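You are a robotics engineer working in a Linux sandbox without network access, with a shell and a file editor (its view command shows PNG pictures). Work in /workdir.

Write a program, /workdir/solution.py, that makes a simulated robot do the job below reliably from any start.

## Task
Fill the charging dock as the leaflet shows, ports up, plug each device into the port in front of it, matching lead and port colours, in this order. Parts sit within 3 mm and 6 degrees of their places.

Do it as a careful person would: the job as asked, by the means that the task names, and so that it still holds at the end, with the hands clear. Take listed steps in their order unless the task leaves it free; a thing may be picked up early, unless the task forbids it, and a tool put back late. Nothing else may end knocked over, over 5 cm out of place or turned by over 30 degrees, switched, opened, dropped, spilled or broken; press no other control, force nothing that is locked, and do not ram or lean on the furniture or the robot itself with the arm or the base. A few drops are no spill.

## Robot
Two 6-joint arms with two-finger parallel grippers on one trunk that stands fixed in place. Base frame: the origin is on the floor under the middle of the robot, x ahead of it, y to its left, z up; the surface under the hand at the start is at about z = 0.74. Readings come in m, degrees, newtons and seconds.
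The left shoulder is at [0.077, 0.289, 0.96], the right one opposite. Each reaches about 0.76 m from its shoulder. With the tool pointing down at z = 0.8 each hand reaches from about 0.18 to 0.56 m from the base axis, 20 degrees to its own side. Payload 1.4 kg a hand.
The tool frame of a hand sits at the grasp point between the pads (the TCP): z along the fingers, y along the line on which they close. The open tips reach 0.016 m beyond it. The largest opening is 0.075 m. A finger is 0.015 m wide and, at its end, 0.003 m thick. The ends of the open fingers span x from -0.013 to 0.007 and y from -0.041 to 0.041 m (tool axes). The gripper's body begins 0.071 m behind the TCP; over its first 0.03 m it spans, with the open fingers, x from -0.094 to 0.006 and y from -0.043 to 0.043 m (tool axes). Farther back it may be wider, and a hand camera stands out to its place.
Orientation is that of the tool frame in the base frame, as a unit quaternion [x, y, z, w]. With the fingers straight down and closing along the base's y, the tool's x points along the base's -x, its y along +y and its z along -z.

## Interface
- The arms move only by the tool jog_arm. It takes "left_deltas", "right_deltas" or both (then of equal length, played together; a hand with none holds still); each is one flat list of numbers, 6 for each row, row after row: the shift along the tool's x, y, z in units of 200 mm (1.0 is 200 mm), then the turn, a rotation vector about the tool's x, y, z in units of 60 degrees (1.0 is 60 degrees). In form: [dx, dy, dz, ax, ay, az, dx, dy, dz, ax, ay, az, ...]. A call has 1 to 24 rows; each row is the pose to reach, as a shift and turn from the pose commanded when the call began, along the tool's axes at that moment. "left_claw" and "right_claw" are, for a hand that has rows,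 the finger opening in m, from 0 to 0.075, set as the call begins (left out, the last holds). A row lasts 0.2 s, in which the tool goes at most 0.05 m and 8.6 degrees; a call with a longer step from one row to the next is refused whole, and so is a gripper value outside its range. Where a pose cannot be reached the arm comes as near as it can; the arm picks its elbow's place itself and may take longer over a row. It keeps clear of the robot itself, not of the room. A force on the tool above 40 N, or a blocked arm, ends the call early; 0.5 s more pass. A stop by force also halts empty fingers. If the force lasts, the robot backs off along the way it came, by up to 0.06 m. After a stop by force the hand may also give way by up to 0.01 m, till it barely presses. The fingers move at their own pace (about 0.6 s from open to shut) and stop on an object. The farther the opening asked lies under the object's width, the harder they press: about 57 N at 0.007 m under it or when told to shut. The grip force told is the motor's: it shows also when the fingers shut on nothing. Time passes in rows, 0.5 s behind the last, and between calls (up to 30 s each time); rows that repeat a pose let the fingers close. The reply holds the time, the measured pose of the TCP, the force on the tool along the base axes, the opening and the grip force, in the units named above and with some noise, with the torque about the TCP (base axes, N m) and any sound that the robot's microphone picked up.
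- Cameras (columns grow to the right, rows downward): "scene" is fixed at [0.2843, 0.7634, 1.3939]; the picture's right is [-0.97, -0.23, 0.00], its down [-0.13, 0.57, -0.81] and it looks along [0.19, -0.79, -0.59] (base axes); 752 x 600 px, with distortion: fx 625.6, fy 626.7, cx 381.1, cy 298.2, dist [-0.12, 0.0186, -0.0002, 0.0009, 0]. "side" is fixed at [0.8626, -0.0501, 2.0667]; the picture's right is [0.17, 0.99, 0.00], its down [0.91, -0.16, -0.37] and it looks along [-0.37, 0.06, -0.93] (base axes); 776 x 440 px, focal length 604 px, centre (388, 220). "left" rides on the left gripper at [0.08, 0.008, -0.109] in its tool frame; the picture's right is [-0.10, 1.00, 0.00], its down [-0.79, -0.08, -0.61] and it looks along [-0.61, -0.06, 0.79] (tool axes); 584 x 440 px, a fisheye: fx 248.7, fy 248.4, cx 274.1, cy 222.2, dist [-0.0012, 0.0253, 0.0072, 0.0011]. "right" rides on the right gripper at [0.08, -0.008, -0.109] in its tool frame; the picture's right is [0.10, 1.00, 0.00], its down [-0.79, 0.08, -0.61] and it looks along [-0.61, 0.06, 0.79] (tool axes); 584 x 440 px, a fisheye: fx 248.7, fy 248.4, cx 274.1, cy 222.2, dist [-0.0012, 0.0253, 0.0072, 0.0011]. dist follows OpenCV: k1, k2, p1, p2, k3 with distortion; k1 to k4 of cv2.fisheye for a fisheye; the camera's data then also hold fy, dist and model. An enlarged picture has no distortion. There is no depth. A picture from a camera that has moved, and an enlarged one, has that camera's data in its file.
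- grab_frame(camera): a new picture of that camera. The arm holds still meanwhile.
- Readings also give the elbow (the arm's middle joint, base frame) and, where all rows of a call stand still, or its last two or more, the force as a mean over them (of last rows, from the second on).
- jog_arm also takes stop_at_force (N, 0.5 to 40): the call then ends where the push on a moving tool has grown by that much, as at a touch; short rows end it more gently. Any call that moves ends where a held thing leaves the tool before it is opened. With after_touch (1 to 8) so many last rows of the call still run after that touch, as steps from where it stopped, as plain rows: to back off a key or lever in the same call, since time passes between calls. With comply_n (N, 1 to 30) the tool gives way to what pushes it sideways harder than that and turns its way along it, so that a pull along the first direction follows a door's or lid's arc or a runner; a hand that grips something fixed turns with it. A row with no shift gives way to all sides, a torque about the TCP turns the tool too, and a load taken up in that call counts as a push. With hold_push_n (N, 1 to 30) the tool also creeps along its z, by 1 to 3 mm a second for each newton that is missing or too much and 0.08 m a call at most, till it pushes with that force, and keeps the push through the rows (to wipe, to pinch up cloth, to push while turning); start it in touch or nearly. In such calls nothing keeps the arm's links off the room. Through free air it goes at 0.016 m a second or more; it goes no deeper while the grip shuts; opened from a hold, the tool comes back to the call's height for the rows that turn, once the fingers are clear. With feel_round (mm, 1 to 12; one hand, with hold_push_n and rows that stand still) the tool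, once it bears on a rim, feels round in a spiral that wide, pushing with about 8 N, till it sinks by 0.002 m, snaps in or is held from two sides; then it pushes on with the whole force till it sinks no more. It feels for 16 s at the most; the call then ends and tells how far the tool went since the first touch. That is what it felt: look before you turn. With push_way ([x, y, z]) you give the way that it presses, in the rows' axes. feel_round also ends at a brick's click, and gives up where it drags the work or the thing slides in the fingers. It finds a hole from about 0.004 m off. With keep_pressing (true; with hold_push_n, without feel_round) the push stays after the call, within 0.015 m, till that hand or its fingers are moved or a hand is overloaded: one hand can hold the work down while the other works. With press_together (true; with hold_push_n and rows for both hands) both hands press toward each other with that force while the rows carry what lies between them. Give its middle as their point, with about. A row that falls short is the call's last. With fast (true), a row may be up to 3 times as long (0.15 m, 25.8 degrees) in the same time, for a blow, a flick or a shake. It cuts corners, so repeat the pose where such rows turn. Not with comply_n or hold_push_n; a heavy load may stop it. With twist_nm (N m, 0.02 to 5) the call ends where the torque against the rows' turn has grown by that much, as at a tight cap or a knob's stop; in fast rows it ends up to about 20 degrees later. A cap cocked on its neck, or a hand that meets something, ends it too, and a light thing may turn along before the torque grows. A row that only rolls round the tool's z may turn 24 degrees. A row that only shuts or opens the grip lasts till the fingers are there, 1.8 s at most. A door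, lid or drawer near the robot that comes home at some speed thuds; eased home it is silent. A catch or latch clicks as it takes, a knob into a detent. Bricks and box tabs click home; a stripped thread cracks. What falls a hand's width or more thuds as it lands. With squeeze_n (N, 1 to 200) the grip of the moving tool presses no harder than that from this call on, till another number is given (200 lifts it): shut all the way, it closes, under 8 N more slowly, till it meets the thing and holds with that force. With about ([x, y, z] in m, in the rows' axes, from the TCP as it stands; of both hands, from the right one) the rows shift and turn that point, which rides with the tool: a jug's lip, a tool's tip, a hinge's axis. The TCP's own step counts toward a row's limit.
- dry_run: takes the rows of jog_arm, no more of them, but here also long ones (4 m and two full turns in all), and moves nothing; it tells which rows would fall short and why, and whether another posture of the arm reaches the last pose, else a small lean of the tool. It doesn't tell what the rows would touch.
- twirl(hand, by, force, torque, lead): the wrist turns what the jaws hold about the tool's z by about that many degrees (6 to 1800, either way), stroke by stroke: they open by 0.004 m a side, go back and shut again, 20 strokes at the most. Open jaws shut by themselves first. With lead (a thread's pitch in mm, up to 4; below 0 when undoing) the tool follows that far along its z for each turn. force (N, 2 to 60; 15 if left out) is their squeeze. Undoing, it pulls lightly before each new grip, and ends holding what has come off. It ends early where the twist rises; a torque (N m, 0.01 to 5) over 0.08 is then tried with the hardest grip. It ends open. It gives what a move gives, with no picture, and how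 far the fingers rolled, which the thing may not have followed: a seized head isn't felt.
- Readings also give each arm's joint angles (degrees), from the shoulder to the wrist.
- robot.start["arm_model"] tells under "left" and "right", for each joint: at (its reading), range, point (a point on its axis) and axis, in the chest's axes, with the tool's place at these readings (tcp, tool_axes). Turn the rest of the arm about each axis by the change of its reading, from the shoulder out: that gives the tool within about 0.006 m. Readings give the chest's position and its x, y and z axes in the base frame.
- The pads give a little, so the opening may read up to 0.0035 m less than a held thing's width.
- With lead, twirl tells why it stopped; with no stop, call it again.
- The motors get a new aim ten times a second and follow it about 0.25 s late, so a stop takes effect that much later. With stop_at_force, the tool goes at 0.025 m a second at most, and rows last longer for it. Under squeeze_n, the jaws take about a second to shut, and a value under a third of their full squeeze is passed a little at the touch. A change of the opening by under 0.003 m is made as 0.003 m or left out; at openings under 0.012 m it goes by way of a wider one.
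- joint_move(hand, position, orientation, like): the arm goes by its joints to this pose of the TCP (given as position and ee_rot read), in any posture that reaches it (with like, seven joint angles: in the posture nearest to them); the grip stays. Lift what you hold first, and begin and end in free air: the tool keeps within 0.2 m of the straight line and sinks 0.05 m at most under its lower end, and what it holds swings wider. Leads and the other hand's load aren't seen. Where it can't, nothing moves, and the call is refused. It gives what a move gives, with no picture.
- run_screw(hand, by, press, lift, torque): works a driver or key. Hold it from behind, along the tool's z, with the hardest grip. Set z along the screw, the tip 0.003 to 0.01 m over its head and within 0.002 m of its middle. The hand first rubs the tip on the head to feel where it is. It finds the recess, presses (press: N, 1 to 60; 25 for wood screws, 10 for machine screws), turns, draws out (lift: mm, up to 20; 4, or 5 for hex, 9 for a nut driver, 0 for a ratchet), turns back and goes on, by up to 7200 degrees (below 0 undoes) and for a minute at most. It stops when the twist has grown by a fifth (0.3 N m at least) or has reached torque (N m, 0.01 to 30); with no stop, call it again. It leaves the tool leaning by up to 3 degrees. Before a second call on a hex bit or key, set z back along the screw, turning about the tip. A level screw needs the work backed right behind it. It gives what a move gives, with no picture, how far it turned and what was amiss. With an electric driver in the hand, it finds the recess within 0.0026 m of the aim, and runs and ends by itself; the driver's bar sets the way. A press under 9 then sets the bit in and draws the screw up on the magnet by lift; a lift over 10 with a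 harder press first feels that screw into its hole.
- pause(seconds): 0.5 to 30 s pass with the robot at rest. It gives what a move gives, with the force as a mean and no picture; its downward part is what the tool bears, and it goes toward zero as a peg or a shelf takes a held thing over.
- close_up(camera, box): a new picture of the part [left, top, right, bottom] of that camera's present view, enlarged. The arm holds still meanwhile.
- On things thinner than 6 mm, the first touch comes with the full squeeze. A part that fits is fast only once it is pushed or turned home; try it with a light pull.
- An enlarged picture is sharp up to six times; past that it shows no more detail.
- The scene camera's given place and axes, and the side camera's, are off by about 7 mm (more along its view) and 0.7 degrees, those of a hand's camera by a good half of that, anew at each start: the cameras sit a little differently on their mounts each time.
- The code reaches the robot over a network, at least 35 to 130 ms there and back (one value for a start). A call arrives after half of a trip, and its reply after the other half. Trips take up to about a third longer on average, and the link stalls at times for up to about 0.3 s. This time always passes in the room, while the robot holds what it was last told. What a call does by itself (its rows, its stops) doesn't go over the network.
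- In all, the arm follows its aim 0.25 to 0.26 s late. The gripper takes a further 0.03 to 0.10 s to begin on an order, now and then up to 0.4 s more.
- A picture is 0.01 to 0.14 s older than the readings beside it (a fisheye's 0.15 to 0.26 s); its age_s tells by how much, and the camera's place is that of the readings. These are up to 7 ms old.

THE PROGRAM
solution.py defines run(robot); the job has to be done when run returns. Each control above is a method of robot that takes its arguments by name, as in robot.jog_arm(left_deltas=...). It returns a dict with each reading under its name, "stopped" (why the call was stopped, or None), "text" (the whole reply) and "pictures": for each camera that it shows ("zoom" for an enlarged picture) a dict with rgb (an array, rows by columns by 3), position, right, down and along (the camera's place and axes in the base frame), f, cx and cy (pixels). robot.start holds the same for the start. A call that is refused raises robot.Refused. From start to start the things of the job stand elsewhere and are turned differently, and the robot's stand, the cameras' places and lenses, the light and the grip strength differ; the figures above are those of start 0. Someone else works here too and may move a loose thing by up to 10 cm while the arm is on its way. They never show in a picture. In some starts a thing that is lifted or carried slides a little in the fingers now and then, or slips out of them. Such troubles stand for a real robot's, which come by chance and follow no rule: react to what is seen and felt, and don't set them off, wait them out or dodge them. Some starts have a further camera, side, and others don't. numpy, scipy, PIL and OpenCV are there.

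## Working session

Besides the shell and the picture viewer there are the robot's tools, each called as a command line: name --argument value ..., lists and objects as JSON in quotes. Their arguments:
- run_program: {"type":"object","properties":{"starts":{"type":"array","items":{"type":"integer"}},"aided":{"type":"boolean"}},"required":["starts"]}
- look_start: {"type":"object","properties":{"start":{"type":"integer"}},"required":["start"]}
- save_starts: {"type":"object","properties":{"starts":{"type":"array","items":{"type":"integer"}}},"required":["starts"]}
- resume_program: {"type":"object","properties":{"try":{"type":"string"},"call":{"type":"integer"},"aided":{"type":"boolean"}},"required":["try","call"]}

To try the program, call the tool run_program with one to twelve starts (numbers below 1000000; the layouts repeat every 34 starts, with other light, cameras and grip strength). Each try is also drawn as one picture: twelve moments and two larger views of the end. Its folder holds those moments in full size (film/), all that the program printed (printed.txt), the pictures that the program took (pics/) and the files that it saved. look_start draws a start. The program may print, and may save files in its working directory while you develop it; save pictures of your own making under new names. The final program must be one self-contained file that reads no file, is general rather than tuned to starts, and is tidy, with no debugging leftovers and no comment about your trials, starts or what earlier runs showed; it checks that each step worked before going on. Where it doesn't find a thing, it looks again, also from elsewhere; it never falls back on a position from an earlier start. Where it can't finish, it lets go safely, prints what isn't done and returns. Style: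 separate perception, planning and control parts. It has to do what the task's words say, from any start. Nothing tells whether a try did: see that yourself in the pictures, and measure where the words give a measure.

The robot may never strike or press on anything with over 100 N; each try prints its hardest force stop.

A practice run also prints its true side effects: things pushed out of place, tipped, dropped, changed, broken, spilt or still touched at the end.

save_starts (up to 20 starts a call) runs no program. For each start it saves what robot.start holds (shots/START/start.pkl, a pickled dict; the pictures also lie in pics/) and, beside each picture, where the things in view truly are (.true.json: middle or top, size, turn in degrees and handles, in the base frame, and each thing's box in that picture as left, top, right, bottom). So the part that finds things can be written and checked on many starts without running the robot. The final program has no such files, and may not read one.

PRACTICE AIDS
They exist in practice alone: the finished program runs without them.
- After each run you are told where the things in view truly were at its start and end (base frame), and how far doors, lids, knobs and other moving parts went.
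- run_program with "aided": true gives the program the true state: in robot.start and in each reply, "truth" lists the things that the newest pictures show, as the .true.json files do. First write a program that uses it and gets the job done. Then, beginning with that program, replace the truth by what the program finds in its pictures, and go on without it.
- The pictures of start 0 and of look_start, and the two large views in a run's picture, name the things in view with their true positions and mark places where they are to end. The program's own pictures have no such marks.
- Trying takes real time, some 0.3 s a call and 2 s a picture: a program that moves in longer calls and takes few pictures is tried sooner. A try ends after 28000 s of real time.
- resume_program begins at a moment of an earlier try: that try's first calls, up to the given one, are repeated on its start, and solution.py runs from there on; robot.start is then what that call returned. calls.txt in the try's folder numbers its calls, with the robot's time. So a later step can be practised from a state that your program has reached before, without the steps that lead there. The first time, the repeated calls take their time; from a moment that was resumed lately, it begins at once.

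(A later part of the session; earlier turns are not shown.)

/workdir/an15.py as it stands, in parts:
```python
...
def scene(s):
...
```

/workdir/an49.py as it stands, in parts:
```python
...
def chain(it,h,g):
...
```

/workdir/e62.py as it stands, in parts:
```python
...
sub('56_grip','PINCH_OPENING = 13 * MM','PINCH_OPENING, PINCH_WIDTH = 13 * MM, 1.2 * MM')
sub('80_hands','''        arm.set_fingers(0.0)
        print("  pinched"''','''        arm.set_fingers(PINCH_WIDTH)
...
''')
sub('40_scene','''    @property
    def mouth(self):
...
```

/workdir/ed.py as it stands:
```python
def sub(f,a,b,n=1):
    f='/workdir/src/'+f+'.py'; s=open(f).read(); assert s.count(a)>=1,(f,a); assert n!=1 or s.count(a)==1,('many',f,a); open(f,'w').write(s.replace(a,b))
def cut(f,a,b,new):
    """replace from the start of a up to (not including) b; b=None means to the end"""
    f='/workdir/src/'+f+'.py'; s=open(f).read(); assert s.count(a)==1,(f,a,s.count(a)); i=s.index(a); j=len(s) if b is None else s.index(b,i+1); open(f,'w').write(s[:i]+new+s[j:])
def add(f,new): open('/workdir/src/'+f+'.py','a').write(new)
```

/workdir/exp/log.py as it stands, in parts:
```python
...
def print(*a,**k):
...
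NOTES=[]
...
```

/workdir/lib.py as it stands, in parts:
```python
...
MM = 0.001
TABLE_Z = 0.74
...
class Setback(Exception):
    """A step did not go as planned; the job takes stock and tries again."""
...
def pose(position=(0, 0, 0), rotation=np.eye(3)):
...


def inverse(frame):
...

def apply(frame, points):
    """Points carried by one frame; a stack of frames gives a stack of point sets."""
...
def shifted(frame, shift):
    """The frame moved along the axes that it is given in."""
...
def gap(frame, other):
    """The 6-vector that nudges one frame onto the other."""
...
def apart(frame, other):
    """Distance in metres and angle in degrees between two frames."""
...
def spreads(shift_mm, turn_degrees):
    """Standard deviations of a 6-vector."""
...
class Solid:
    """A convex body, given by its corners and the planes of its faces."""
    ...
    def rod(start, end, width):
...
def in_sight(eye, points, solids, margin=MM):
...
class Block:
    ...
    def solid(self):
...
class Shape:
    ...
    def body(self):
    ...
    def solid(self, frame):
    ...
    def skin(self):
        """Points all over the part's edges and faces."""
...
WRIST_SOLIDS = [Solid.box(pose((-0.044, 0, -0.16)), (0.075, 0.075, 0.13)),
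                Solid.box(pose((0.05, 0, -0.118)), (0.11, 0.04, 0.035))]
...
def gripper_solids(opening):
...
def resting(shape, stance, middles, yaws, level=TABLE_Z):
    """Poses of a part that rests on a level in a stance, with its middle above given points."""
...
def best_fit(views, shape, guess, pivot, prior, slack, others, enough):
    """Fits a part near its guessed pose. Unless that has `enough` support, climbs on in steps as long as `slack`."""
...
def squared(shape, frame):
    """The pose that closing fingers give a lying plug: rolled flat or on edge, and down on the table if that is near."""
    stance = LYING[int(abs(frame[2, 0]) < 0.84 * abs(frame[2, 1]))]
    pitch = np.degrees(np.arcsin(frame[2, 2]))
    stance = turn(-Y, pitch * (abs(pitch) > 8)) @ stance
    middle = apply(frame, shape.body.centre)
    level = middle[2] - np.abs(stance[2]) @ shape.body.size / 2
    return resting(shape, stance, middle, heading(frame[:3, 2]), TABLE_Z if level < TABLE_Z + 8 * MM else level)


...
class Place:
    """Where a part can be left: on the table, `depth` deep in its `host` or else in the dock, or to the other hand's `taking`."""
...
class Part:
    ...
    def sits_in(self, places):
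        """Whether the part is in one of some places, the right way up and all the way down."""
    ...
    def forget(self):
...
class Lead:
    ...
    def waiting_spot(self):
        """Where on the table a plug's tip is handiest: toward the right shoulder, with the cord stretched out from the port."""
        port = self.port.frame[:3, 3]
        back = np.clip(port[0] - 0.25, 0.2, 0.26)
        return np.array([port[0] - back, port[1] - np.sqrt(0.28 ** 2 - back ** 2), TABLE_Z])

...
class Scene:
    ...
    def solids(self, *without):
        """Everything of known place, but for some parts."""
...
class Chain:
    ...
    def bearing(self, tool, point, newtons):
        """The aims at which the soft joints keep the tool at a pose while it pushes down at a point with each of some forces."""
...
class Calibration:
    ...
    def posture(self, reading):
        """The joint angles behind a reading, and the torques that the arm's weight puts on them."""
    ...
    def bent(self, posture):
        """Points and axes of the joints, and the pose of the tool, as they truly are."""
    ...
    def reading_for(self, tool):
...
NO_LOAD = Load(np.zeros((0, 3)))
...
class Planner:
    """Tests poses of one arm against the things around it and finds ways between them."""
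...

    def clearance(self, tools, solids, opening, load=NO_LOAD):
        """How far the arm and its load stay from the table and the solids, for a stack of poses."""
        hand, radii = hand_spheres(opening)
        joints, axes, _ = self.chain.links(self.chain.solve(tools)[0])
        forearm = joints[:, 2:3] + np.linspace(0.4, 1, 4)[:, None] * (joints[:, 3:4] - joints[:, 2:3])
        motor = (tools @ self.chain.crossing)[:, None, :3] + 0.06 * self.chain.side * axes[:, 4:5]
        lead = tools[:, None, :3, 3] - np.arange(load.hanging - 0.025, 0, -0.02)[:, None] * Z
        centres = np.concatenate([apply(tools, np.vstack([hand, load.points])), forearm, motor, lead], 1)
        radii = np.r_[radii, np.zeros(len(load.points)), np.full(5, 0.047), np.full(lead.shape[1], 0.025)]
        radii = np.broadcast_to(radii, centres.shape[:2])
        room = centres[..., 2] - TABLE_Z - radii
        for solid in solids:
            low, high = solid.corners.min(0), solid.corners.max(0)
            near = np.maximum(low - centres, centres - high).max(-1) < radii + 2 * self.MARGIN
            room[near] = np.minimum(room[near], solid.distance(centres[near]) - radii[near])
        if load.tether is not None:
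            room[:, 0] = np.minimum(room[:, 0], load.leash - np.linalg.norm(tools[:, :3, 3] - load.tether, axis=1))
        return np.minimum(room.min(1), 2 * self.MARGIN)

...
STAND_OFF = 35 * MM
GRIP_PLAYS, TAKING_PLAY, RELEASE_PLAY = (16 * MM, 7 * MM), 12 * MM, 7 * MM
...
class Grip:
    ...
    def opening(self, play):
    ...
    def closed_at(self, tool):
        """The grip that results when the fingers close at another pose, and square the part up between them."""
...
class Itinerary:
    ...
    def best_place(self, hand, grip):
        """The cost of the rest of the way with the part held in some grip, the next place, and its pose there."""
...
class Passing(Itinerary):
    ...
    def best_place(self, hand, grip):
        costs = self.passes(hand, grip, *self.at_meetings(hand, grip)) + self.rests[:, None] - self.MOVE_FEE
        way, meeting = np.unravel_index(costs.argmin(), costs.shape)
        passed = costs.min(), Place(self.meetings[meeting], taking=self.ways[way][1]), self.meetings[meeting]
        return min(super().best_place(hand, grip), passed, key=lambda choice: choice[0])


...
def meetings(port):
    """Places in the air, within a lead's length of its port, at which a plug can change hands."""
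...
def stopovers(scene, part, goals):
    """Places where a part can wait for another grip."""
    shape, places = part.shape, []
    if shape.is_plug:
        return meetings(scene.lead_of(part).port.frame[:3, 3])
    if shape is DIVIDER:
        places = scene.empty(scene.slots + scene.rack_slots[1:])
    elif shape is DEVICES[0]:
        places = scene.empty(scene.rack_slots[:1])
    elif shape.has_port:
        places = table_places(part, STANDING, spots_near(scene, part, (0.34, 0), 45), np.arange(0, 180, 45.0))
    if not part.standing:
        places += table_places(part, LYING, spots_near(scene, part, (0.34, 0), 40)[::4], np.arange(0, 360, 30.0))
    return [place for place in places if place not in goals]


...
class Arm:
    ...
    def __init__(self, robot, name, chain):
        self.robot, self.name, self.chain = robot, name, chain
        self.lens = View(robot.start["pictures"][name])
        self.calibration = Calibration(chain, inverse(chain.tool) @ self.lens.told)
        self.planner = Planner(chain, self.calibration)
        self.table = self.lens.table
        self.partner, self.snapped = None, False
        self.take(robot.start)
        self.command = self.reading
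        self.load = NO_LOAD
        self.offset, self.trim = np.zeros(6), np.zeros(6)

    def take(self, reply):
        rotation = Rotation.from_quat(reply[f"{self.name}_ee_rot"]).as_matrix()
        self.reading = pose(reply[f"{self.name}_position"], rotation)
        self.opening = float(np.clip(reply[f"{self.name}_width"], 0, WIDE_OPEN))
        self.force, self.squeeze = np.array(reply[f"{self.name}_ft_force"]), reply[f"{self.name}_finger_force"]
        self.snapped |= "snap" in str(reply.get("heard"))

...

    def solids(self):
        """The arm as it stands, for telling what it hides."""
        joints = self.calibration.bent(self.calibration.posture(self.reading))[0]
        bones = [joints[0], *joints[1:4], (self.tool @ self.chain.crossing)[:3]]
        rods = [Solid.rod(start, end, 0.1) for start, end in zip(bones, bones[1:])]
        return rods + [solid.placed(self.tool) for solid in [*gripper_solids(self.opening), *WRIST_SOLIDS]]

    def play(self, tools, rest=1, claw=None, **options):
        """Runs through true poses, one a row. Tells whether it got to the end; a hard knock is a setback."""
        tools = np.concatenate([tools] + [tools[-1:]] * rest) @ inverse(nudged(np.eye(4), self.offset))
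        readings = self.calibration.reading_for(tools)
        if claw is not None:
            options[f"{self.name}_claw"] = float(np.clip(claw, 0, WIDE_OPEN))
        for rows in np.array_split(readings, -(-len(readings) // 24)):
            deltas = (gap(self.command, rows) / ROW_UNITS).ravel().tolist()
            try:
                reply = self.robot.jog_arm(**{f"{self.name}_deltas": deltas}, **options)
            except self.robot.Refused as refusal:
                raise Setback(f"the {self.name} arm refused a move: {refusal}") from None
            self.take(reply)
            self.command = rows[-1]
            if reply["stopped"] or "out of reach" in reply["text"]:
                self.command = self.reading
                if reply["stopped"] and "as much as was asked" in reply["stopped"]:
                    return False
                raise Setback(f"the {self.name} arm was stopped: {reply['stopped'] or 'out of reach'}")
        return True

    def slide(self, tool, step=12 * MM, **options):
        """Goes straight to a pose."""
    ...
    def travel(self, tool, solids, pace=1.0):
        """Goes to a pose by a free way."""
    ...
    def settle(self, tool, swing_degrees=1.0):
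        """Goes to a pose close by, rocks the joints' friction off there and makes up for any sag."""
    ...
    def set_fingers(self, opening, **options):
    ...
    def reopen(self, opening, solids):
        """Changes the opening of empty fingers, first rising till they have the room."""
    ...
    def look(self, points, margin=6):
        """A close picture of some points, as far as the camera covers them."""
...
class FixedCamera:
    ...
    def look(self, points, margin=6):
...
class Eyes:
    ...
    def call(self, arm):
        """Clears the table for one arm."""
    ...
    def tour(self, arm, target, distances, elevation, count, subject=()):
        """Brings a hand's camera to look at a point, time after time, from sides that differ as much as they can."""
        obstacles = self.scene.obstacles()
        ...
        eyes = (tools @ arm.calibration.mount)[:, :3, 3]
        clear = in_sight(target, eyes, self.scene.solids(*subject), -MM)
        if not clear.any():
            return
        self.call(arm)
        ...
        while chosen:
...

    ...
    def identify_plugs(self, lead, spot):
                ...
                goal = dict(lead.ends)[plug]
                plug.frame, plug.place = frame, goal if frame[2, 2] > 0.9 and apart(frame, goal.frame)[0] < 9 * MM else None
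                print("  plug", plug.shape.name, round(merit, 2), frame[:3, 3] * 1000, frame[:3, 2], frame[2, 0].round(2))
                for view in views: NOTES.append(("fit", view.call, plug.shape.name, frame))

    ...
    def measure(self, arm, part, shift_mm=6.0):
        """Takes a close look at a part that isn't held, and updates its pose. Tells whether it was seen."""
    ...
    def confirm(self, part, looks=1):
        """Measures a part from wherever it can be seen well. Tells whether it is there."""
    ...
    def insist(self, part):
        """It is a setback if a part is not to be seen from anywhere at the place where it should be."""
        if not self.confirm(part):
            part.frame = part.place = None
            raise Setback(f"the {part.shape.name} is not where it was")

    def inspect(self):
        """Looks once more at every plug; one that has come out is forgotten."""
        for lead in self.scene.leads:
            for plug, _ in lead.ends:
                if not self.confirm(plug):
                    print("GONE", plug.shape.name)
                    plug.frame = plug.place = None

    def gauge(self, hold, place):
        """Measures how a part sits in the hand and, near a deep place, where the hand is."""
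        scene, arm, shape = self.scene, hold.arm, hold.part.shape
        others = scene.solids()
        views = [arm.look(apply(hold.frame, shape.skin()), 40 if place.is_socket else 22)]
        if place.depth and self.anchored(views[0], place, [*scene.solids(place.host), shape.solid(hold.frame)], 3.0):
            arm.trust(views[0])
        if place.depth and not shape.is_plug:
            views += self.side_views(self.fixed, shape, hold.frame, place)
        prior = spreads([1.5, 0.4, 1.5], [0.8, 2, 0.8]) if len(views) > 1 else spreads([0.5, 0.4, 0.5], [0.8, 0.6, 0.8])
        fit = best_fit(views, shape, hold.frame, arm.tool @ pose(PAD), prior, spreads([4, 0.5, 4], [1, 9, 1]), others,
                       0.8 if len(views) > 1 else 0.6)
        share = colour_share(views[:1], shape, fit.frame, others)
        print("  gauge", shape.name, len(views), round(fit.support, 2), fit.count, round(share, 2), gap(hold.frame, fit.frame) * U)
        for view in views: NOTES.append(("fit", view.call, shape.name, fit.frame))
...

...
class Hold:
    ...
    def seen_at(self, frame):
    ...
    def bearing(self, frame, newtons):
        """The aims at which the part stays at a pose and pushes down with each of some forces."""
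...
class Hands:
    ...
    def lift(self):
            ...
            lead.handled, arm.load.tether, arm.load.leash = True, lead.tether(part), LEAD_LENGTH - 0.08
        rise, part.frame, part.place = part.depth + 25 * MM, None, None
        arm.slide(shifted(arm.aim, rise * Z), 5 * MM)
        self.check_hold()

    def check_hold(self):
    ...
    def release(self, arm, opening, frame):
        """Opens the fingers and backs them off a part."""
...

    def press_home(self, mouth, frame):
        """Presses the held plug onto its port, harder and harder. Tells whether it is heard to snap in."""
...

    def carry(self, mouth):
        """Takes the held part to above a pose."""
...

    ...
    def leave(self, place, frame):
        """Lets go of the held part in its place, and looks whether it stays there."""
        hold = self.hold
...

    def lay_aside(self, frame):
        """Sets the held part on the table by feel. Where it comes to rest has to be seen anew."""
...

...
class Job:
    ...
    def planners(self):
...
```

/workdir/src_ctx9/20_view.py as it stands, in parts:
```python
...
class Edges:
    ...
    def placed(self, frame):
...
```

```bash
cd /workdir && python3 - <<'E'
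from ed import *
# --- arm
sub('70_arm','self.partner, self.snapped = None, False','self.partner, self.heard = None, set()')
sub('70_arm','''self.snapped |= "snap" in str(reply.get("heard"))''','''self.heard |= {sound for sound in ("snap", "pop") if sound in str(reply.get("heard"))}''')
cut('70_arm','    def solids(self):','    def play(','''    def solids(self):
        return self.planner.solids(self.tool, self.opening)

''')
sub('54_plan','''    def clearance(self, tools, solids, opening, load=NO_LOAD):''','''    def solids(self, tool, opening):
        """The arm's links, its wrist and then its gripper at a pose."""
        joints, axes, _ = self.calibration.bent(self.calibration.posture(self.calibration.reading_for(tool)))
        crossing = (tool @ self.chain.crossing)[:3]
        bones = [*joints[:4], crossing, crossing + 0.055 * self.chain.side * axes[4]]
        rods = [Solid.rod(start, end, 0.09) for start, end in zip(bones, bones[1:])]
        return rods + [solid.placed(tool) for solid in [*WRIST_SOLIDS, *gripper_solids(opening)]]

    def clearance(self, tools, solids, opening, load=NO_LOAD):''')
cut('56_grip','''        way, meeting = np.unravel_index(costs.argmin(), costs.shape)
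        passed''',None,'''        direct = super().best_place(hand, grip)
        for way, meeting in zip(*np.unravel_index(np.argsort(costs, None)[:min(np.sum(costs < direct[0]), 200)], costs.shape)):
            frame, taking = self.meetings[meeting], self.ways[way][1]
            arms = (self.planners[hand], frame @ grip.tool), (self.planners[1 - hand], frame @ taking.tool)
            if all(planner.clearance(tool[None], other.solids(other_tool, 0.0)[:5], 0.0)[0] > Planner.MARGIN
                   for (planner, tool), (other, other_tool) in (arms, arms[::-1])):
                return costs[way, meeting], Place(frame, taking=taking), frame
        return direct
''')
sub('38_leads','TABLE_Z if level < TABLE_Z + 8 * MM else level)','propped if level < propped + 8 * MM else level)')
sub('38_leads','''    return resting(shape, stance, middle''','''    propped = TABLE_Z + 9 * MM * max(stance[2, 2], 0)
    return resting(shape, stance, middle''')
sub('40_scene','''        back = np.clip(port[0] - 0.25, 0.2, 0.26)
        return np.array([port[0] - back, port[1] - np.sqrt(0.28 ** 2 - back ** 2), TABLE_Z])''',
'''        back = np.clip(port[0] - 0.21, 0.2, 0.25)
        return np.array([port[0] - back, port[1] - np.sqrt(0.27 ** 2 - back ** 2), TABLE_Z])''')
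# --- hands
sub('80_hands','''        rise, part.frame, part.place = part.depth + 25 * MM, None, None
''','''        rise = part.depth + 25 * MM
        part.forget()
''')
cut('80_hands','    def press_home(self','    def carry(','''    def push(self, frame, since, newtons):
        """Brings the held plug's push from one force to another. Tells what is left of it: nothing if the arm was stopped."""
        try:
            self.hold.arm.play(self.hold.bearing(frame, np.linspace(since, newtons, max(4, int(abs(newtons - since) / 6) + 2))))
        except Setback as setback:
            print("  STOP", setback)
            return 0
        return newtons

    def press_home(self, mouth, frame):
        """Presses the held plug onto its port, harder and harder. Tells whether it is heard to snap in."""
        hold, arm = self.hold, self.hold.arm
        entered, pushed = shifted(mouth, -2.5 * MM * Z), 0
        arm.heard.discard("snap")
        arm.slide(entered @ hold.grip.tool, 1.2 * MM)
        print("  dip", gap(frame, hold.frame) * U, arm.force)
        for newtons in (5, 10, 15, 20, 24, 28, 32, 36):
            pushed = self.push(entered, pushed, newtons)
            print("  press", newtons, gap(frame, hold.frame) * U, arm.force, arm.heard)
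            if "snap" in arm.heard or np.linalg.norm(arm.force) > 32:
                break
        if "snap" in arm.heard:
            entered, pushed = frame, self.push(frame, pushed, min(newtons + 3, 20))
        self.push(entered, self.push(entered, pushed, pushed / 2), 0)
        print("  down", gap(frame, hold.frame) * U, arm.force, "snap" in arm.heard)
        return "snap" in arm.heard

    def hand_over(self, frame, grip):
        """Holds the plug out at a pose, where the other hand takes it in a grip."""
        hold, giver, taker, obstacles = self.hold, self.hold.arm, self.hold.arm.partner, self.scene.obstacles()
        self.eyes.call(giver)
        taker.reopen(grip.opening(TAKING_PLAY), obstacles)
        giver.travel(frame @ hold.grip.tool, obstacles, pace=0.7)
        self.check_hold()
        frame = hold.frame
        taker.travel(frame @ grip.tool @ pose(-STAND_OFF * Z), obstacles)
        for distance in (14 * MM, 0):
            frame = self.eyes.spot(hold, frame)
            taker.settle(frame @ grip.tool @ pose(-distance * Z), 0.5)
        grip = grip.closed_at(inverse(frame) @ taker.tool)
        taker.set_fingers(0.0)
        print("  taken", taker.opening * 1000, grip.width * 1000, taker.force)
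        if abs(taker.opening - grip.width) > 2.5 * MM:
            self.back_off(taker, grip.opening(TAKING_PLAY))
            raise Setback(f"the {taker.name} hand missed the {hold.part.shape.name}")
        self.hold = Hold(taker, hold.part, grip)
        taker.load, giver.load = giver.load, NO_LOAD
        self.hold.seen_at(self.hold.frame)
        self.back_off(giver, hold.grip.opening(RELEASE_PLAY))
        self.check_hold()

    def back_off(self, arm, opening):
        arm.set_fingers(opening)
        arm.slide(arm.aim @ pose(-STAND_OFF * Z), 7 * MM)

''')
cut('80_hands','''        """Lets go of the held part in its place, and looks whether it stays there."""''','    def lay_aside','''        """Lets go of the held part in its place and, unless it has snapped in, looks whether it stays there."""
        hold, part = self.hold, self.hold.part
        part.frame, part.place, part.snapped = frame, place, part.shape.is_plug
        self.release(hold.arm, hold.grip.opening(RELEASE_PLAY), frame)
        if not part.snapped and not self.eyes.measure(hold.arm, part, 2.0):
            self.eyes.insist(part)
        if part.sits_in(self.scene.pockets):
            part.frame = frame

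''')
# --- eyes
sub('72_eyes','''        clear = in_sight(target, eyes, self.scene.solids(*subject), -MM)''','''        clear = in_sight(target, eyes, [solid for solid in self.scene.solids(*subject) if solid.distance(target) > 0], -MM)''')
sub('72_eyes','''            part.frame = part.place = None
            raise Setback(f"the {part.shape.name} is not where it was")''','''            part.forget()
            raise Setback(f"the {part.shape.name} is not where it was")''')
cut('72_eyes','    def inspect(self):','    def gauge(self','''    def inspect(self):
        """Looks once more at every plug; one that has come out is forgotten."""
        for plug in self.scene.plugs:
            if plug.snapped and not self.confirm(plug):
                print("GONE", plug.shape.name)
                plug.forget()

    def spot(self, hold, guess):
        """Where the free hand's camera sees a plug that the other hand holds out."""
        shape = hold.part.shape
        view = hold.arm.partner.look(apply(guess, shape.skin()), 22)
        pivot = pose(apply(guess, shape.body.centre), hold.arm.tool[:3, :3])
        rig = [solid.placed(hold.grip.tool) for solid in gripper_solids(hold.grip.width)]
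        view.blockers = hold.arm.partner.solids()[-len(rig):]
        fit = best_fit([view], replace(shape, cover=rig), guess, pivot, spreads(3, [1, 3, 1]), spreads(4, [1.5, 5, 1.5]), [], 0.75)
        print("  offered", round(fit.support, 2), fit.count, gap(guess, fit.frame) * U)
        NOTES.append(("fit", view.call, shape.name, fit.frame))
        if fit.support < 0.5 or fit.count < 15:
            raise Setback(f"the {shape.name} is not in the hand as it should be")
        return fit.frame

''')
sub('72_eyes','''        if shape.is_plug:
            self.gauge_from_side''','''        if shape.is_plug and place.depth:
            self.gauge_from_side''')
sub('72_eyes','''                plug.frame, plug.place = frame, goal if frame[2, 2] > 0.9 and apart(frame, goal.frame)[0] < 9 * MM else None
''','''                plug.frame, plug.place = frame, goal if frame[2, 2] > 0.9 and apart(frame, goal.frame)[0] < 9 * MM else None
                plug.snapped = plug.place is goal and plug.height < 2 * MM
''')
E
sed -n 140,300p src/20_view.py; cat src/30_dock.py | head -60
```

```text
        start, end = np.asarray(start, float), np.asarray(end, float)
        count = max(3, int(np.linalg.norm(end - start) / step))
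        points = start + (np.arange(count)[:, None] + 0.5) / count * (end - start)
        contrast = np.subtract(TINTS[outside].ratios, TINTS[inside].ratios) if outside else np.zeros(3)
        directions = (np.tile(unit(v), (count, 1)) for v in (end - start, across, contrast))
        return Edges(points, *directions, np.full(count, "" if outside else inside, "U12"), np.full(count, inward))

    @staticmethod
    def rectangle(centre, size, inside="", outside="", corner=MM, step=2 * MM):
        """The outline of a level rectangle, short of its corners."""
        sides = []
        for (out, run), sign in itertools.product(((0, 1), (1, 0)), (-1, 1)):
            middle = np.asarray(centre, float) + sign * size[out] / 2 * np.eye(3)[out]
            half = (size[run] / 2 - corner) * np.eye(3)[run]
            sides.append(Edges.line(middle - half, middle + half, sign * np.eye(3)[out], inside, outside, step))
        return Edges.join(sides)

    @staticmethod
    def join(parts):
        return Edges(*(np.concatenate(column) for column in zip(*(vars(part).values() for part in parts))))

    def placed(self, frame):
        rotation = frame[:3, :3].T
        return replace(self, points=apply(frame, self.points), along=self.along @ rotation, across=self.across @ rotation)

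    def __getitem__(self, chosen):
        return Edges(*(column[chosen] for column in vars(self).values()))


@dataclass
class Matches:
    """Where the edges of a model were found in one view."""
    view: View
    points: np.ndarray
    pixels: np.ndarray
    normals: np.ndarray
    weights: np.ndarray
    sought: int

    def errors(self, frame):
        return np.sum((self.view.project(apply(frame, self.points)) - self.pixels) * self.normals, -1)


def match_edges(view, edges, frame, reach, faintest=2.0):
    """Looks across each edge of a model, up to `reach` metres either way, for a colour step."""
    to_camera = inverse(view.frame) @ frame
    points = apply(to_camera, edges.points)
    pixels = view.pixels(points)
    tangents = unit(view.pixels(apply(to_camera, edges.points + 0.2 * MM * edges.along)) - pixels)
    normals = tangents[:, ::-1] * [1, -1]
    outward = np.sum((view.pixels(apply(to_camera, edges.points + 0.2 * MM * edges.across)) - pixels) * normals, -1)
    normals = normals * np.where(outward < 0, -1, 1)[:, None]
    shown = view.shows(pixels, 4) & (points[:, 2] > 0.02) & in_sight(view.eye, apply(frame, edges.points), view.blockers)
    if not shown.any():
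        return Matches(view, edges.points[shown], pixels[shown], normals[shown], np.zeros(0), 0)
    edges, pixels, tangents, normals = edges[shown], pixels[shown], tangents[shown], normals[shown]
    scale = view.focal[0] / np.median(np.linalg.norm(points[shown], axis=1))
    span = float(np.clip(reach * scale, 2.0, 70))
    offsets = np.arange(-np.ceil(span) - 1.5, np.ceil(span) + 1.6, 0.5)
    spots = pixels[:, None] + offsets[:, None] * normals[:, None]
    profile = sum(view.sample(spots + k * tangents[:, None]) for k in (-1.5, 0, 1.5)) / 3
    slope = profile[:, 2:] - profile[:, :-2]
    known = np.any(edges.contrast != 0, axis=1)
    strength = np.where(known[:, None], np.einsum("nkc,nc->nk", slope, edges.contrast),
                        np.linalg.norm(slope, axis=-1))
    strength = strength * (view.shows(spots[:, 2:], 2) & view.shows(spots[:, :-2], 2))
    before, middle, after = strength[:, :-2], strength[:, 1:-1], strength[:, 2:]
    offsets = offsets[2:-2]
    peaks = (middle >= before) & (middle > after) & (middle > faintest) & (offsets > -1.5 - scale * edges.inward[:, None])
    merit = peaks * np.sqrt(np.maximum(middle, 0)) * np.exp(-0.5 * (offsets / (0.8 * span)) ** 2)
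    for name in set(edges.inside) - {""}:
        own = edges.inside == name
        like = np.pad(likeness(profile[own] / view.table, name), ((0, 0), (3, 3)), "edge")
        merit[own] *= 0.1 + like[:, :-10] * (1 - 0.7 * like[:, 10:])
    rows, best = np.arange(len(merit)), merit.argmax(1)
    found = merit[rows, best] > 0
    before, middle, after = before[rows, best], middle[rows, best], after[rows, best]
    offset = offsets[best] + 0.25 * (before - after) / np.minimum(before - 2 * middle + after, -1e-6)
    weights = np.clip(middle / 8.0, 0.2, 1.0)
    return Matches(view, edges.points[found], (pixels + offset[:, None] * normals)[found],
                   normals[found], weights[found], len(found))


@dataclass
class Fit:
    """A fitted pose, the information on its nudges, and how well the edges bear it out."""
    frame: np.ndarray
    information: np.ndarray
    support: float
    count: int

    def spread(self):
        """Largest standard deviation of the position, in metres."""
        covariance = np.linalg.inv(self.information + 1e-3 * np.eye(6))
        return float(np.sqrt(np.linalg.eigvalsh(covariance[:3, :3])[-1]))


def fit_pose(views, model, guess, prior, reaches, start=None, edge_noise=1.8):
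    """Moves a model from its guessed pose onto the edges of the views.

    `model(view, frame)` gives the edges to expect, `prior` the standard deviations of the
    guess along its own axes, `reaches` the search width of each round in metres.
    """
    frame = guess if start is None else start
    steps = np.diag([1e-5] * 3 + [1e-4] * 3)
    stiffness = np.diag(1 / np.asarray(prior) ** 2)
    for reach in reaches:
        found = [match_edges(view, model(view, frame), frame, reach) for view in views]
        weights = np.concatenate([m.weights for m in found])
        if len(weights) < 8:
            return Fit(frame, np.zeros((6, 6)), 0.0, 0)
        widths = np.concatenate([np.full(len(m.weights), reach * m.view.focal[0] / np.linalg.norm(
            m.view.eye - frame[:3, 3])) for m in found])
        for share in (0.6, 0.35, 0.2, 0.12):
            errors = np.concatenate([m.errors(frame) for m in found])
            slopes = np.stack([(np.concatenate([m.errors(nudged(frame, s)) for m in found]) - errors) / s.sum()
                               for s in steps], 1)
            trust = weights / (1 + (errors / np.maximum(share * widths, 0.7)) ** 2) ** 2 / edge_noise ** 2
            information = slopes.T @ (slopes * trust[:, None])
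            pull = stiffness @ gap(frame, guess) - slopes.T @ (trust * errors)
            frame = nudged(frame, np.linalg.solve(information + stiffness, pull))
    close = np.abs(np.concatenate([m.errors(frame) for m in found])) < np.maximum(0.15 * widths, 1.0)
    return Fit(frame, information, close.sum() / sum(m.sought for m in found), int(close.sum()))



def outline(block, eye):
    """The silhouette of a block with rounded edges, for an eye given in the block's part frame."""
    inner, sides = block.size / 2 - block.rounding, []
    for run, signs in itertools.product(range(3), itertools.product((-1, 1), repeat=2)):
        along, corner = np.eye(3)[run], np.roll(np.r_[0, signs], run)
        middle = block.centre + corner * inner
        across = unit(np.cross(along, eye - middle))
        across = across * np.sign(across @ corner)
        if np.all(across * corner >= 0):
            face = np.sum(block.size * np.abs(across) * ((eye - middle) * corner < 0))
            middle, half = middle + block.rounding * across, inner[run] - 0.3 * MM
            sides.append(Edges.line(middle - half * along, middle + half * along, across, block.tint,
                                    step=max(half / 8, 0.2 * MM), inward=face / 2))
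    return Edges.join(sides)


def socket_edges(shape):
    return Edges.rectangle(shape.size[2] * Z, SOCKET_RIM, corner=0.7 * MM, step=MM)


def shape_edges(shape, view, frame, others=()):
    """The edges of a part that a view should show, with other solids standing around."""
    eye = apply(inverse(frame), view.eye)
    parts = []
    for block in shape.blocks:
        edges = outline(block, eye)
        rest = [other.solid() for other in shape.blocks if other is not block]
        parts.append(edges[in_sight(eye, edges.points, rest, 0.0)])
    if shape.has_port and eye[2] > shape.size[2] + 10 * MM:
        parts.append(socket_edges(shape))
    edges = Edges.join(parts)
    return edges[in_sight(view.eye, apply(frame, edges.points), others, -0.5 * MM)]

# ======================================================================
# Perception: the dock
# ======================================================================

def dock_edges():
    parts = [Edges.rectangle((0, 0, 0), DOCK_SIZE, corner=2 * MM, step=5 * MM)]
    for y in SLOT_Y:
        parts.append(Edges.rectangle((ROW_X, y, 0), SLOT_SIZE, "hole", "dock", MM, 4 * MM))
    for y, size, colour in zip(BAY_Y, POCKET_SIZES, COLOURS):
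        parts.append(Edges.rectangle((ROW_X, y, 0), size, "hole", "dock", MM, 4 * MM))
        parts.append(Edges.rectangle((PORT_X, y, 0), RING_SIZE, colour, "dock", 5.5 * MM))
        parts.append(Edges.rectangle((PORT_X, y, 0), (20 * MM, 26 * MM), "dock", colour, 1.5 * MM))
    return Edges.join(parts)


def rack_edges():
    top = RACK.size[2] * Z
    parts = [Edges.rectangle(top, RACK.size, corner=2 * MM, step=5 * MM)]
    for slot, size in zip(RACK_SLOTS, [(61, 11.5)] + [(58, 7)] * 5):
        parts.append(Edges.rectangle(top + slot[1, 3] * Y, np.array(size) * MM, "hole", "wood", MM, 3 * MM))
    return Edges.join(parts)


DOCK_EDGES, RACK_EDGES = dock_edges(), rack_edges()


def search_dock(view, rise=0.0):
    """Slides the pattern of the port rings over a level view; gives a score and a pose."""
    step, top = 2 * MM, TABLE_Z + DOCK_SIZE[2] + rise
    grid = level_grid((0.15, 0.85), (-0.55, 0.4), top, step)
    pixels = view.project(grid)
    ratios = view.sample(pixels) / view.table
    shown = view.shows(pixels)
    layers = {name: likeness(ratios, name) * shown for name in ("red", "blue", "yellow")}
    layers["white"] = np.clip(ratios.min(-1) - 0.4, 0, 0.6) * shown
    layers["dock"] = likeness(ratios, "dock") * shown
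    ring = np.array([(x, y) for x in (-12.5, 12.5) for y in (-12, -4, 4, 12)]
                    + [(x, y) for x in (-6, 6) for y in (-15.5, 15.5)]) * MM
    around = np.array([(-21, 0), (21, 0), (0, -27), (0, 27), (-6, -7), (6, 7)]) * MM
    size = np.array(grid.shape[:2]) - 160

    def mean_at(name, spots, yaw):
        cells = np.rint(spots @ turn(Z, yaw)[:2, :2].T / step).astype(int) + 80
        return sum(layers[name][i:i + size[0], j:j + size[1]] for i, j in cells) / len(cells)

    best = (0.0, None)
    for yaw in np.arange(-45, 46, 3.0):
        score = sum(np.sqrt(mean_at(name, ring + (PORT_X, y), yaw) * mean_at("dock", around + (PORT_X, y), yaw))
                    * (0.4 if name == "white" else 1.0) for name, y in zip(COLOURS, BAY_Y))
        i, j = np.unravel_index(score.argmax(), score.shape)
        if score[i, j] > best[0]:
            best = (float(score[i, j]), flat_pose(*grid[i + 80, j + 80], yaw))
    return best
```

```bash
cd /workdir && wc -l src/*.py && cat src/90_job.py
```

```text
   173 src/00_head.py
   135 src/10_parts.py
   297 src/20_view.py
    55 src/30_dock.py
    15 src/32_fingers.py
   134 src/34_search.py
    88 src/36_fit.py
    59 src/38_leads.py
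   227 src/40_scene.py
    81 src/50_kin.py
    88 src/52_calib.py
   137 src/54_plan.py
   195 src/56_grip.py
    98 src/58_places.py
   153 src/70_arm.py
   400 src/72_eyes.py
   306 src/80_hands.py
   216 src/90_job.py
  2857 total


# ======================================================================
# The job
# ======================================================================

class Job:
    PATIENCE = 6

    def __init__(self, robot):
        self.arms = [Arm(robot, name, chain) for name, chain in chains_of(robot.start).items()]
        self.arms[0].partner, self.arms[1].partner = self.arms[::-1]
        self.scene = Scene()
        self.eyes = Eyes(robot, self.arms, self.scene)
        self.hands = Hands(self.scene, self.eyes)

    @property
    def planners(self):
        return [arm.planner for arm in self.arms]

    def prepare(self):
        if self.scene.dock is None:
            for arm in self.arms:
                self.eyes.park(arm)
            self.eyes.find_dock()
            for camera in self.eyes.fixed:
                camera.register(self.scene.dock)
        for arm in self.arms:
            if len(arm.calibration.sightings) < 6:
                self.eyes.calibrate(arm)
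        if not self.scene.surveyed and self.hands.hold is None:
            self.eyes.survey()

    def cheapest(self, parts, goals, choose, good_enough, without=(), extra=[]):
        """The best choice for any of some parts, by way of more and more stopovers till one is good enough."""
        for relays, limit in ((0, good_enough), (1, 50), (3, 50)):
            best = min(((*choose(Itinerary(part, goals, stopovers(self.scene, part, goals) if relays else [], relays, self.planners,
                                           self.scene.solids(part, *without) + extra)), part) for part in parts), key=lambda choice: choice[0])
            if best[0] < limit:
                break
        return best

    def make_room(self, parts, goal, waiting):
        """Moves a device that keeps the arms from some parts or from their goal."""
        scene, points = self.scene, [goal.frame[:3, 3]] + [part.middle for part in parts]
        loose = [device for device in scene.devices if device.place not in scene.pockets and device not in parts + waiting]
        loose.sort(key=lambda device: np.linalg.norm(device.middle - points, axis=1).min())
        for count, device in enumerate(loose, 1):
            if np.isfinite(self.cheapest(parts, [goal], Itinerary.best_grip, 50, loose[:count])[0]):
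                print("ROOM", device.shape.name)
                for_good = device.depth or not scene.empty(scene.slots)
                places = [scene.pockets[scene.devices.index(device)]] if for_good else aside_places(scene, device, points)
                return self.deliver([device], places, parts + waiting)
        raise Setback(f"no way for the {parts[0].shape.name}")

    def set_off(self, goals):
        """Puts the held part into a goal, or into the best place on the way there."""
        hold = self.hands.hold
        choose = lambda itinerary: itinerary.best_place(self.arms.index(hold.arm), hold.grip)
        cost, place, frame, _ = self.cheapest([hold.part], goals, choose, 9 if hold.part.shape.is_plug else 6)
        print("PUT", round(cost, 1), place in goals, frame[:3, 3] * 1000)
        if np.isinf(cost):
            raise Setback(f"no place for the {hold.part.shape.name}")
        if hold.part.shape.is_plug and not place.depth:
            self.hands.lay_aside(frame)
        else:
            self.hands.put(place, frame)

    def give_up_hold(self):
        """Sets the held part down on the table as it is."""
        hold = self.hands.hold
        part, hand = hold.part, self.arms.index(hold.arm)
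        near = self.scene.lead_of(part).waiting_spot if part.shape.is_plug else hold.frame[:3, 3]
        stances = [*LYING, hold.frame[:3, :3]] if part.shape.is_plug else [hold.frame[:3, :3]]
        places = table_places(part, stances, spots_near(self.scene, part, near[:2], 20), np.arange(0, 180, 30.0))
        cost, _, frame = Itinerary(part, places, [], 0, self.planners, self.scene.solids(part)).best_place(hand, hold.grip)
        print("ASIDE", part.shape.name, round(cost, 1), frame[:3, 3] * 1000)
        if np.isinf(cost):
            self.hands.let_down()
        else:
            self.hands.lay_aside(frame)

    def advance(self, parts, goals):
        """Takes one of some parts a step on its way to one of some places. Tells whether there is a way."""
        if self.hands.hold is not None and self.hands.hold.part not in parts:
            self.give_up_hold()
            raise Setback("another part was in hand")
        if self.hands.hold is None:
            cost, hand, grip, play, part = self.cheapest(parts, goals, Itinerary.best_grip, 11)
            if np.isinf(cost):
                return False
            print("PICK", part.shape.name, round(cost, 1), self.arms[hand].name, Rotation.from_matrix((part.grip_frame @ grip.tool)[:3, :3] @ DOWN).as_euler("ZYX", True), play)
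            if not self.hands.seize(self.arms[hand], part, grip, play):
                return True
            self.hands.lift()
        self.set_off(goals)
        return True

    def deliver(self, parts, goals, waiting=[]):
        """Brings one of some parts into one of some places."""
        for _ in range(10):
            if any(part.sits_in(goals) for part in parts):
                return
            if not self.advance(parts, goals):
                self.make_room(parts, goals[0], waiting)
        raise Setback(f"the {parts[0].shape.name} does not get to its place")

    def fetch_early(self):
        """Brings closer any device that the dividers would cut off."""
        scene = self.scene
        fence = [DIVIDER.solid(slot.frame) for slot in scene.slots]
        for device, pocket in zip(scene.devices, scene.pockets):
            if not device.depth and np.isinf(self.cheapest([device], [pocket], Itinerary.best_grip, 50, scene.devices, fence)[0]):
                print("EARLY", device.shape.name)
                self.deliver([device], aside_places(scene, device, [scene.dock[:3, 3], scene.rack.middle]))

    def fill_dock(self):
        scene = self.scene
        if not scene.within(scene.slots):
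            self.fetch_early()
        for index in reversed(range(len(scene.slots))):
            self.deliver([part for part in scene.dividers if part.place not in scene.slots[index + 1:]], [scene.slots[index]])
        for pocket, device in zip(scene.pockets[::-1], scene.devices[::-1]):
            self.deliver([device], [pocket])

    def is_handy(self, lead):
        """Whether a lead's next plug can go in from where it lies, and leave the other one where it can be reached."""
        plug, goal = lead.open_ends[0]
        if plug.frame is None:
            return False
        cost = self.cheapest([plug], [goal], Itinerary.best_grip, 50)[0]
        print("HANDY", lead.colour, round(cost, 1), lead.tugs)
        if len(lead.loose_plugs) < 2 or lead.tugs >= 3:
            return cost < 50
        return cost < 50 and lead.narrow.frame is not None and np.linalg.norm(lead.narrow.middle - lead.waiting_spot) < 0.085

    def rearrange(self, lead):
        """Lays a lead down before the dock, or at least draws it closer. Tells whether there was a way to."""
        points, yaws = self.eyes.find_cord(lead)
        for arm in self.arms[::-1] if len(points) else ():
            for tug in tugs(self.scene, lead, arm.planner, points, yaws):
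                print("TUG", len(points), tug[0][:3, 3] * 1000, Rotation.from_matrix(tug[0][:3, :3] @ DOWN).as_euler("ZYX", True), tug[2].hanging)
                self.hands.tug(arm, lead, *tug)
                return True
            for stroke in rakes(self.scene, lead, arm.planner, points, yaws):
                print("RAKE", len(points), stroke[0][:3, 3] * 1000, Rotation.from_matrix(stroke[0][:3, :3] @ DOWN).as_euler("ZYX", True))
                self.hands.rake(arm, lead, stroke)
                return True
        print("NOTUG", len(points))
        return False

    def connect(self, lead):
        """Puts a lead's wide plug into the dock and its narrow one into the device."""
        for _ in range(14):
            if not lead.open_ends:
                return
            plug, goal = lead.open_ends[0]
            if self.hands.hold is None and plug.is_loose_plug:
                if plug.frame is None:
                    self.eyes.find_plugs(lead)
                if not self.is_handy(lead) and self.rearrange(lead):
                    continue
                if plug.frame is None:
                    raise Setback(f"the {plug.shape.name} is nowhere to be seen")
            if not self.advance([plug], [goal]):
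                raise Setback(f"no way for the {plug.shape.name}")
        raise Setback(f"the {lead.colour} lead does not get to its place")

    def recover(self):
        """Takes stock after a setback."""
        scene, hands = self.scene, self.hands
        hands.take_stock()
        if hands.hold is not None and hands.hold.setbacks >= 2:
            self.give_up_hold()
        for lead in scene.leads:
            lead.stir()
        scene.surveyed = hands.hold is not None or all(part.shape.is_plug for part in scene.loose_ends())

    def work(self):
        self.prepare()
        self.fill_dock()
        for lead in sorted(self.scene.leads, key=lambda lead: lead.attempts // 4):
            lead.attempts += 1
            self.connect(lead)
        self.eyes.inspect()

    def do(self):
        """Works till the job is done, or till setback follows setback without any headway."""
        fewest, patience = np.inf, self.PATIENCE
        while patience and self.scene.loose_ends():
            try:
                self.work()
            except Setback as setback:
                print("SETBACK", setback)
                with contextlib.suppress(Setback):
                    self.recover()
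            left = len(self.scene.loose_ends())
            fewest, patience = min(left, fewest), self.PATIENCE if left < fewest else patience - 1
        self.finish()
        SNAP(self)

    def finish(self):
        """Lets go of anything held, takes the hands away and tells what is not done."""
        for let_go in (self.give_up_hold, self.hands.let_down):
            if self.hands.hold is not None:
                with contextlib.suppress(Setback):
                    let_go()
        for arm in self.arms:
            with contextlib.suppress(Setback):
                self.eyes.park(arm)
        left = [part.shape.name for part in self.scene.loose_ends()]
        print("Not in place: " + ", ".join(left) if left else "The dock is filled and every device is plugged in.")


def run(robot):
    Job(robot).do()
```

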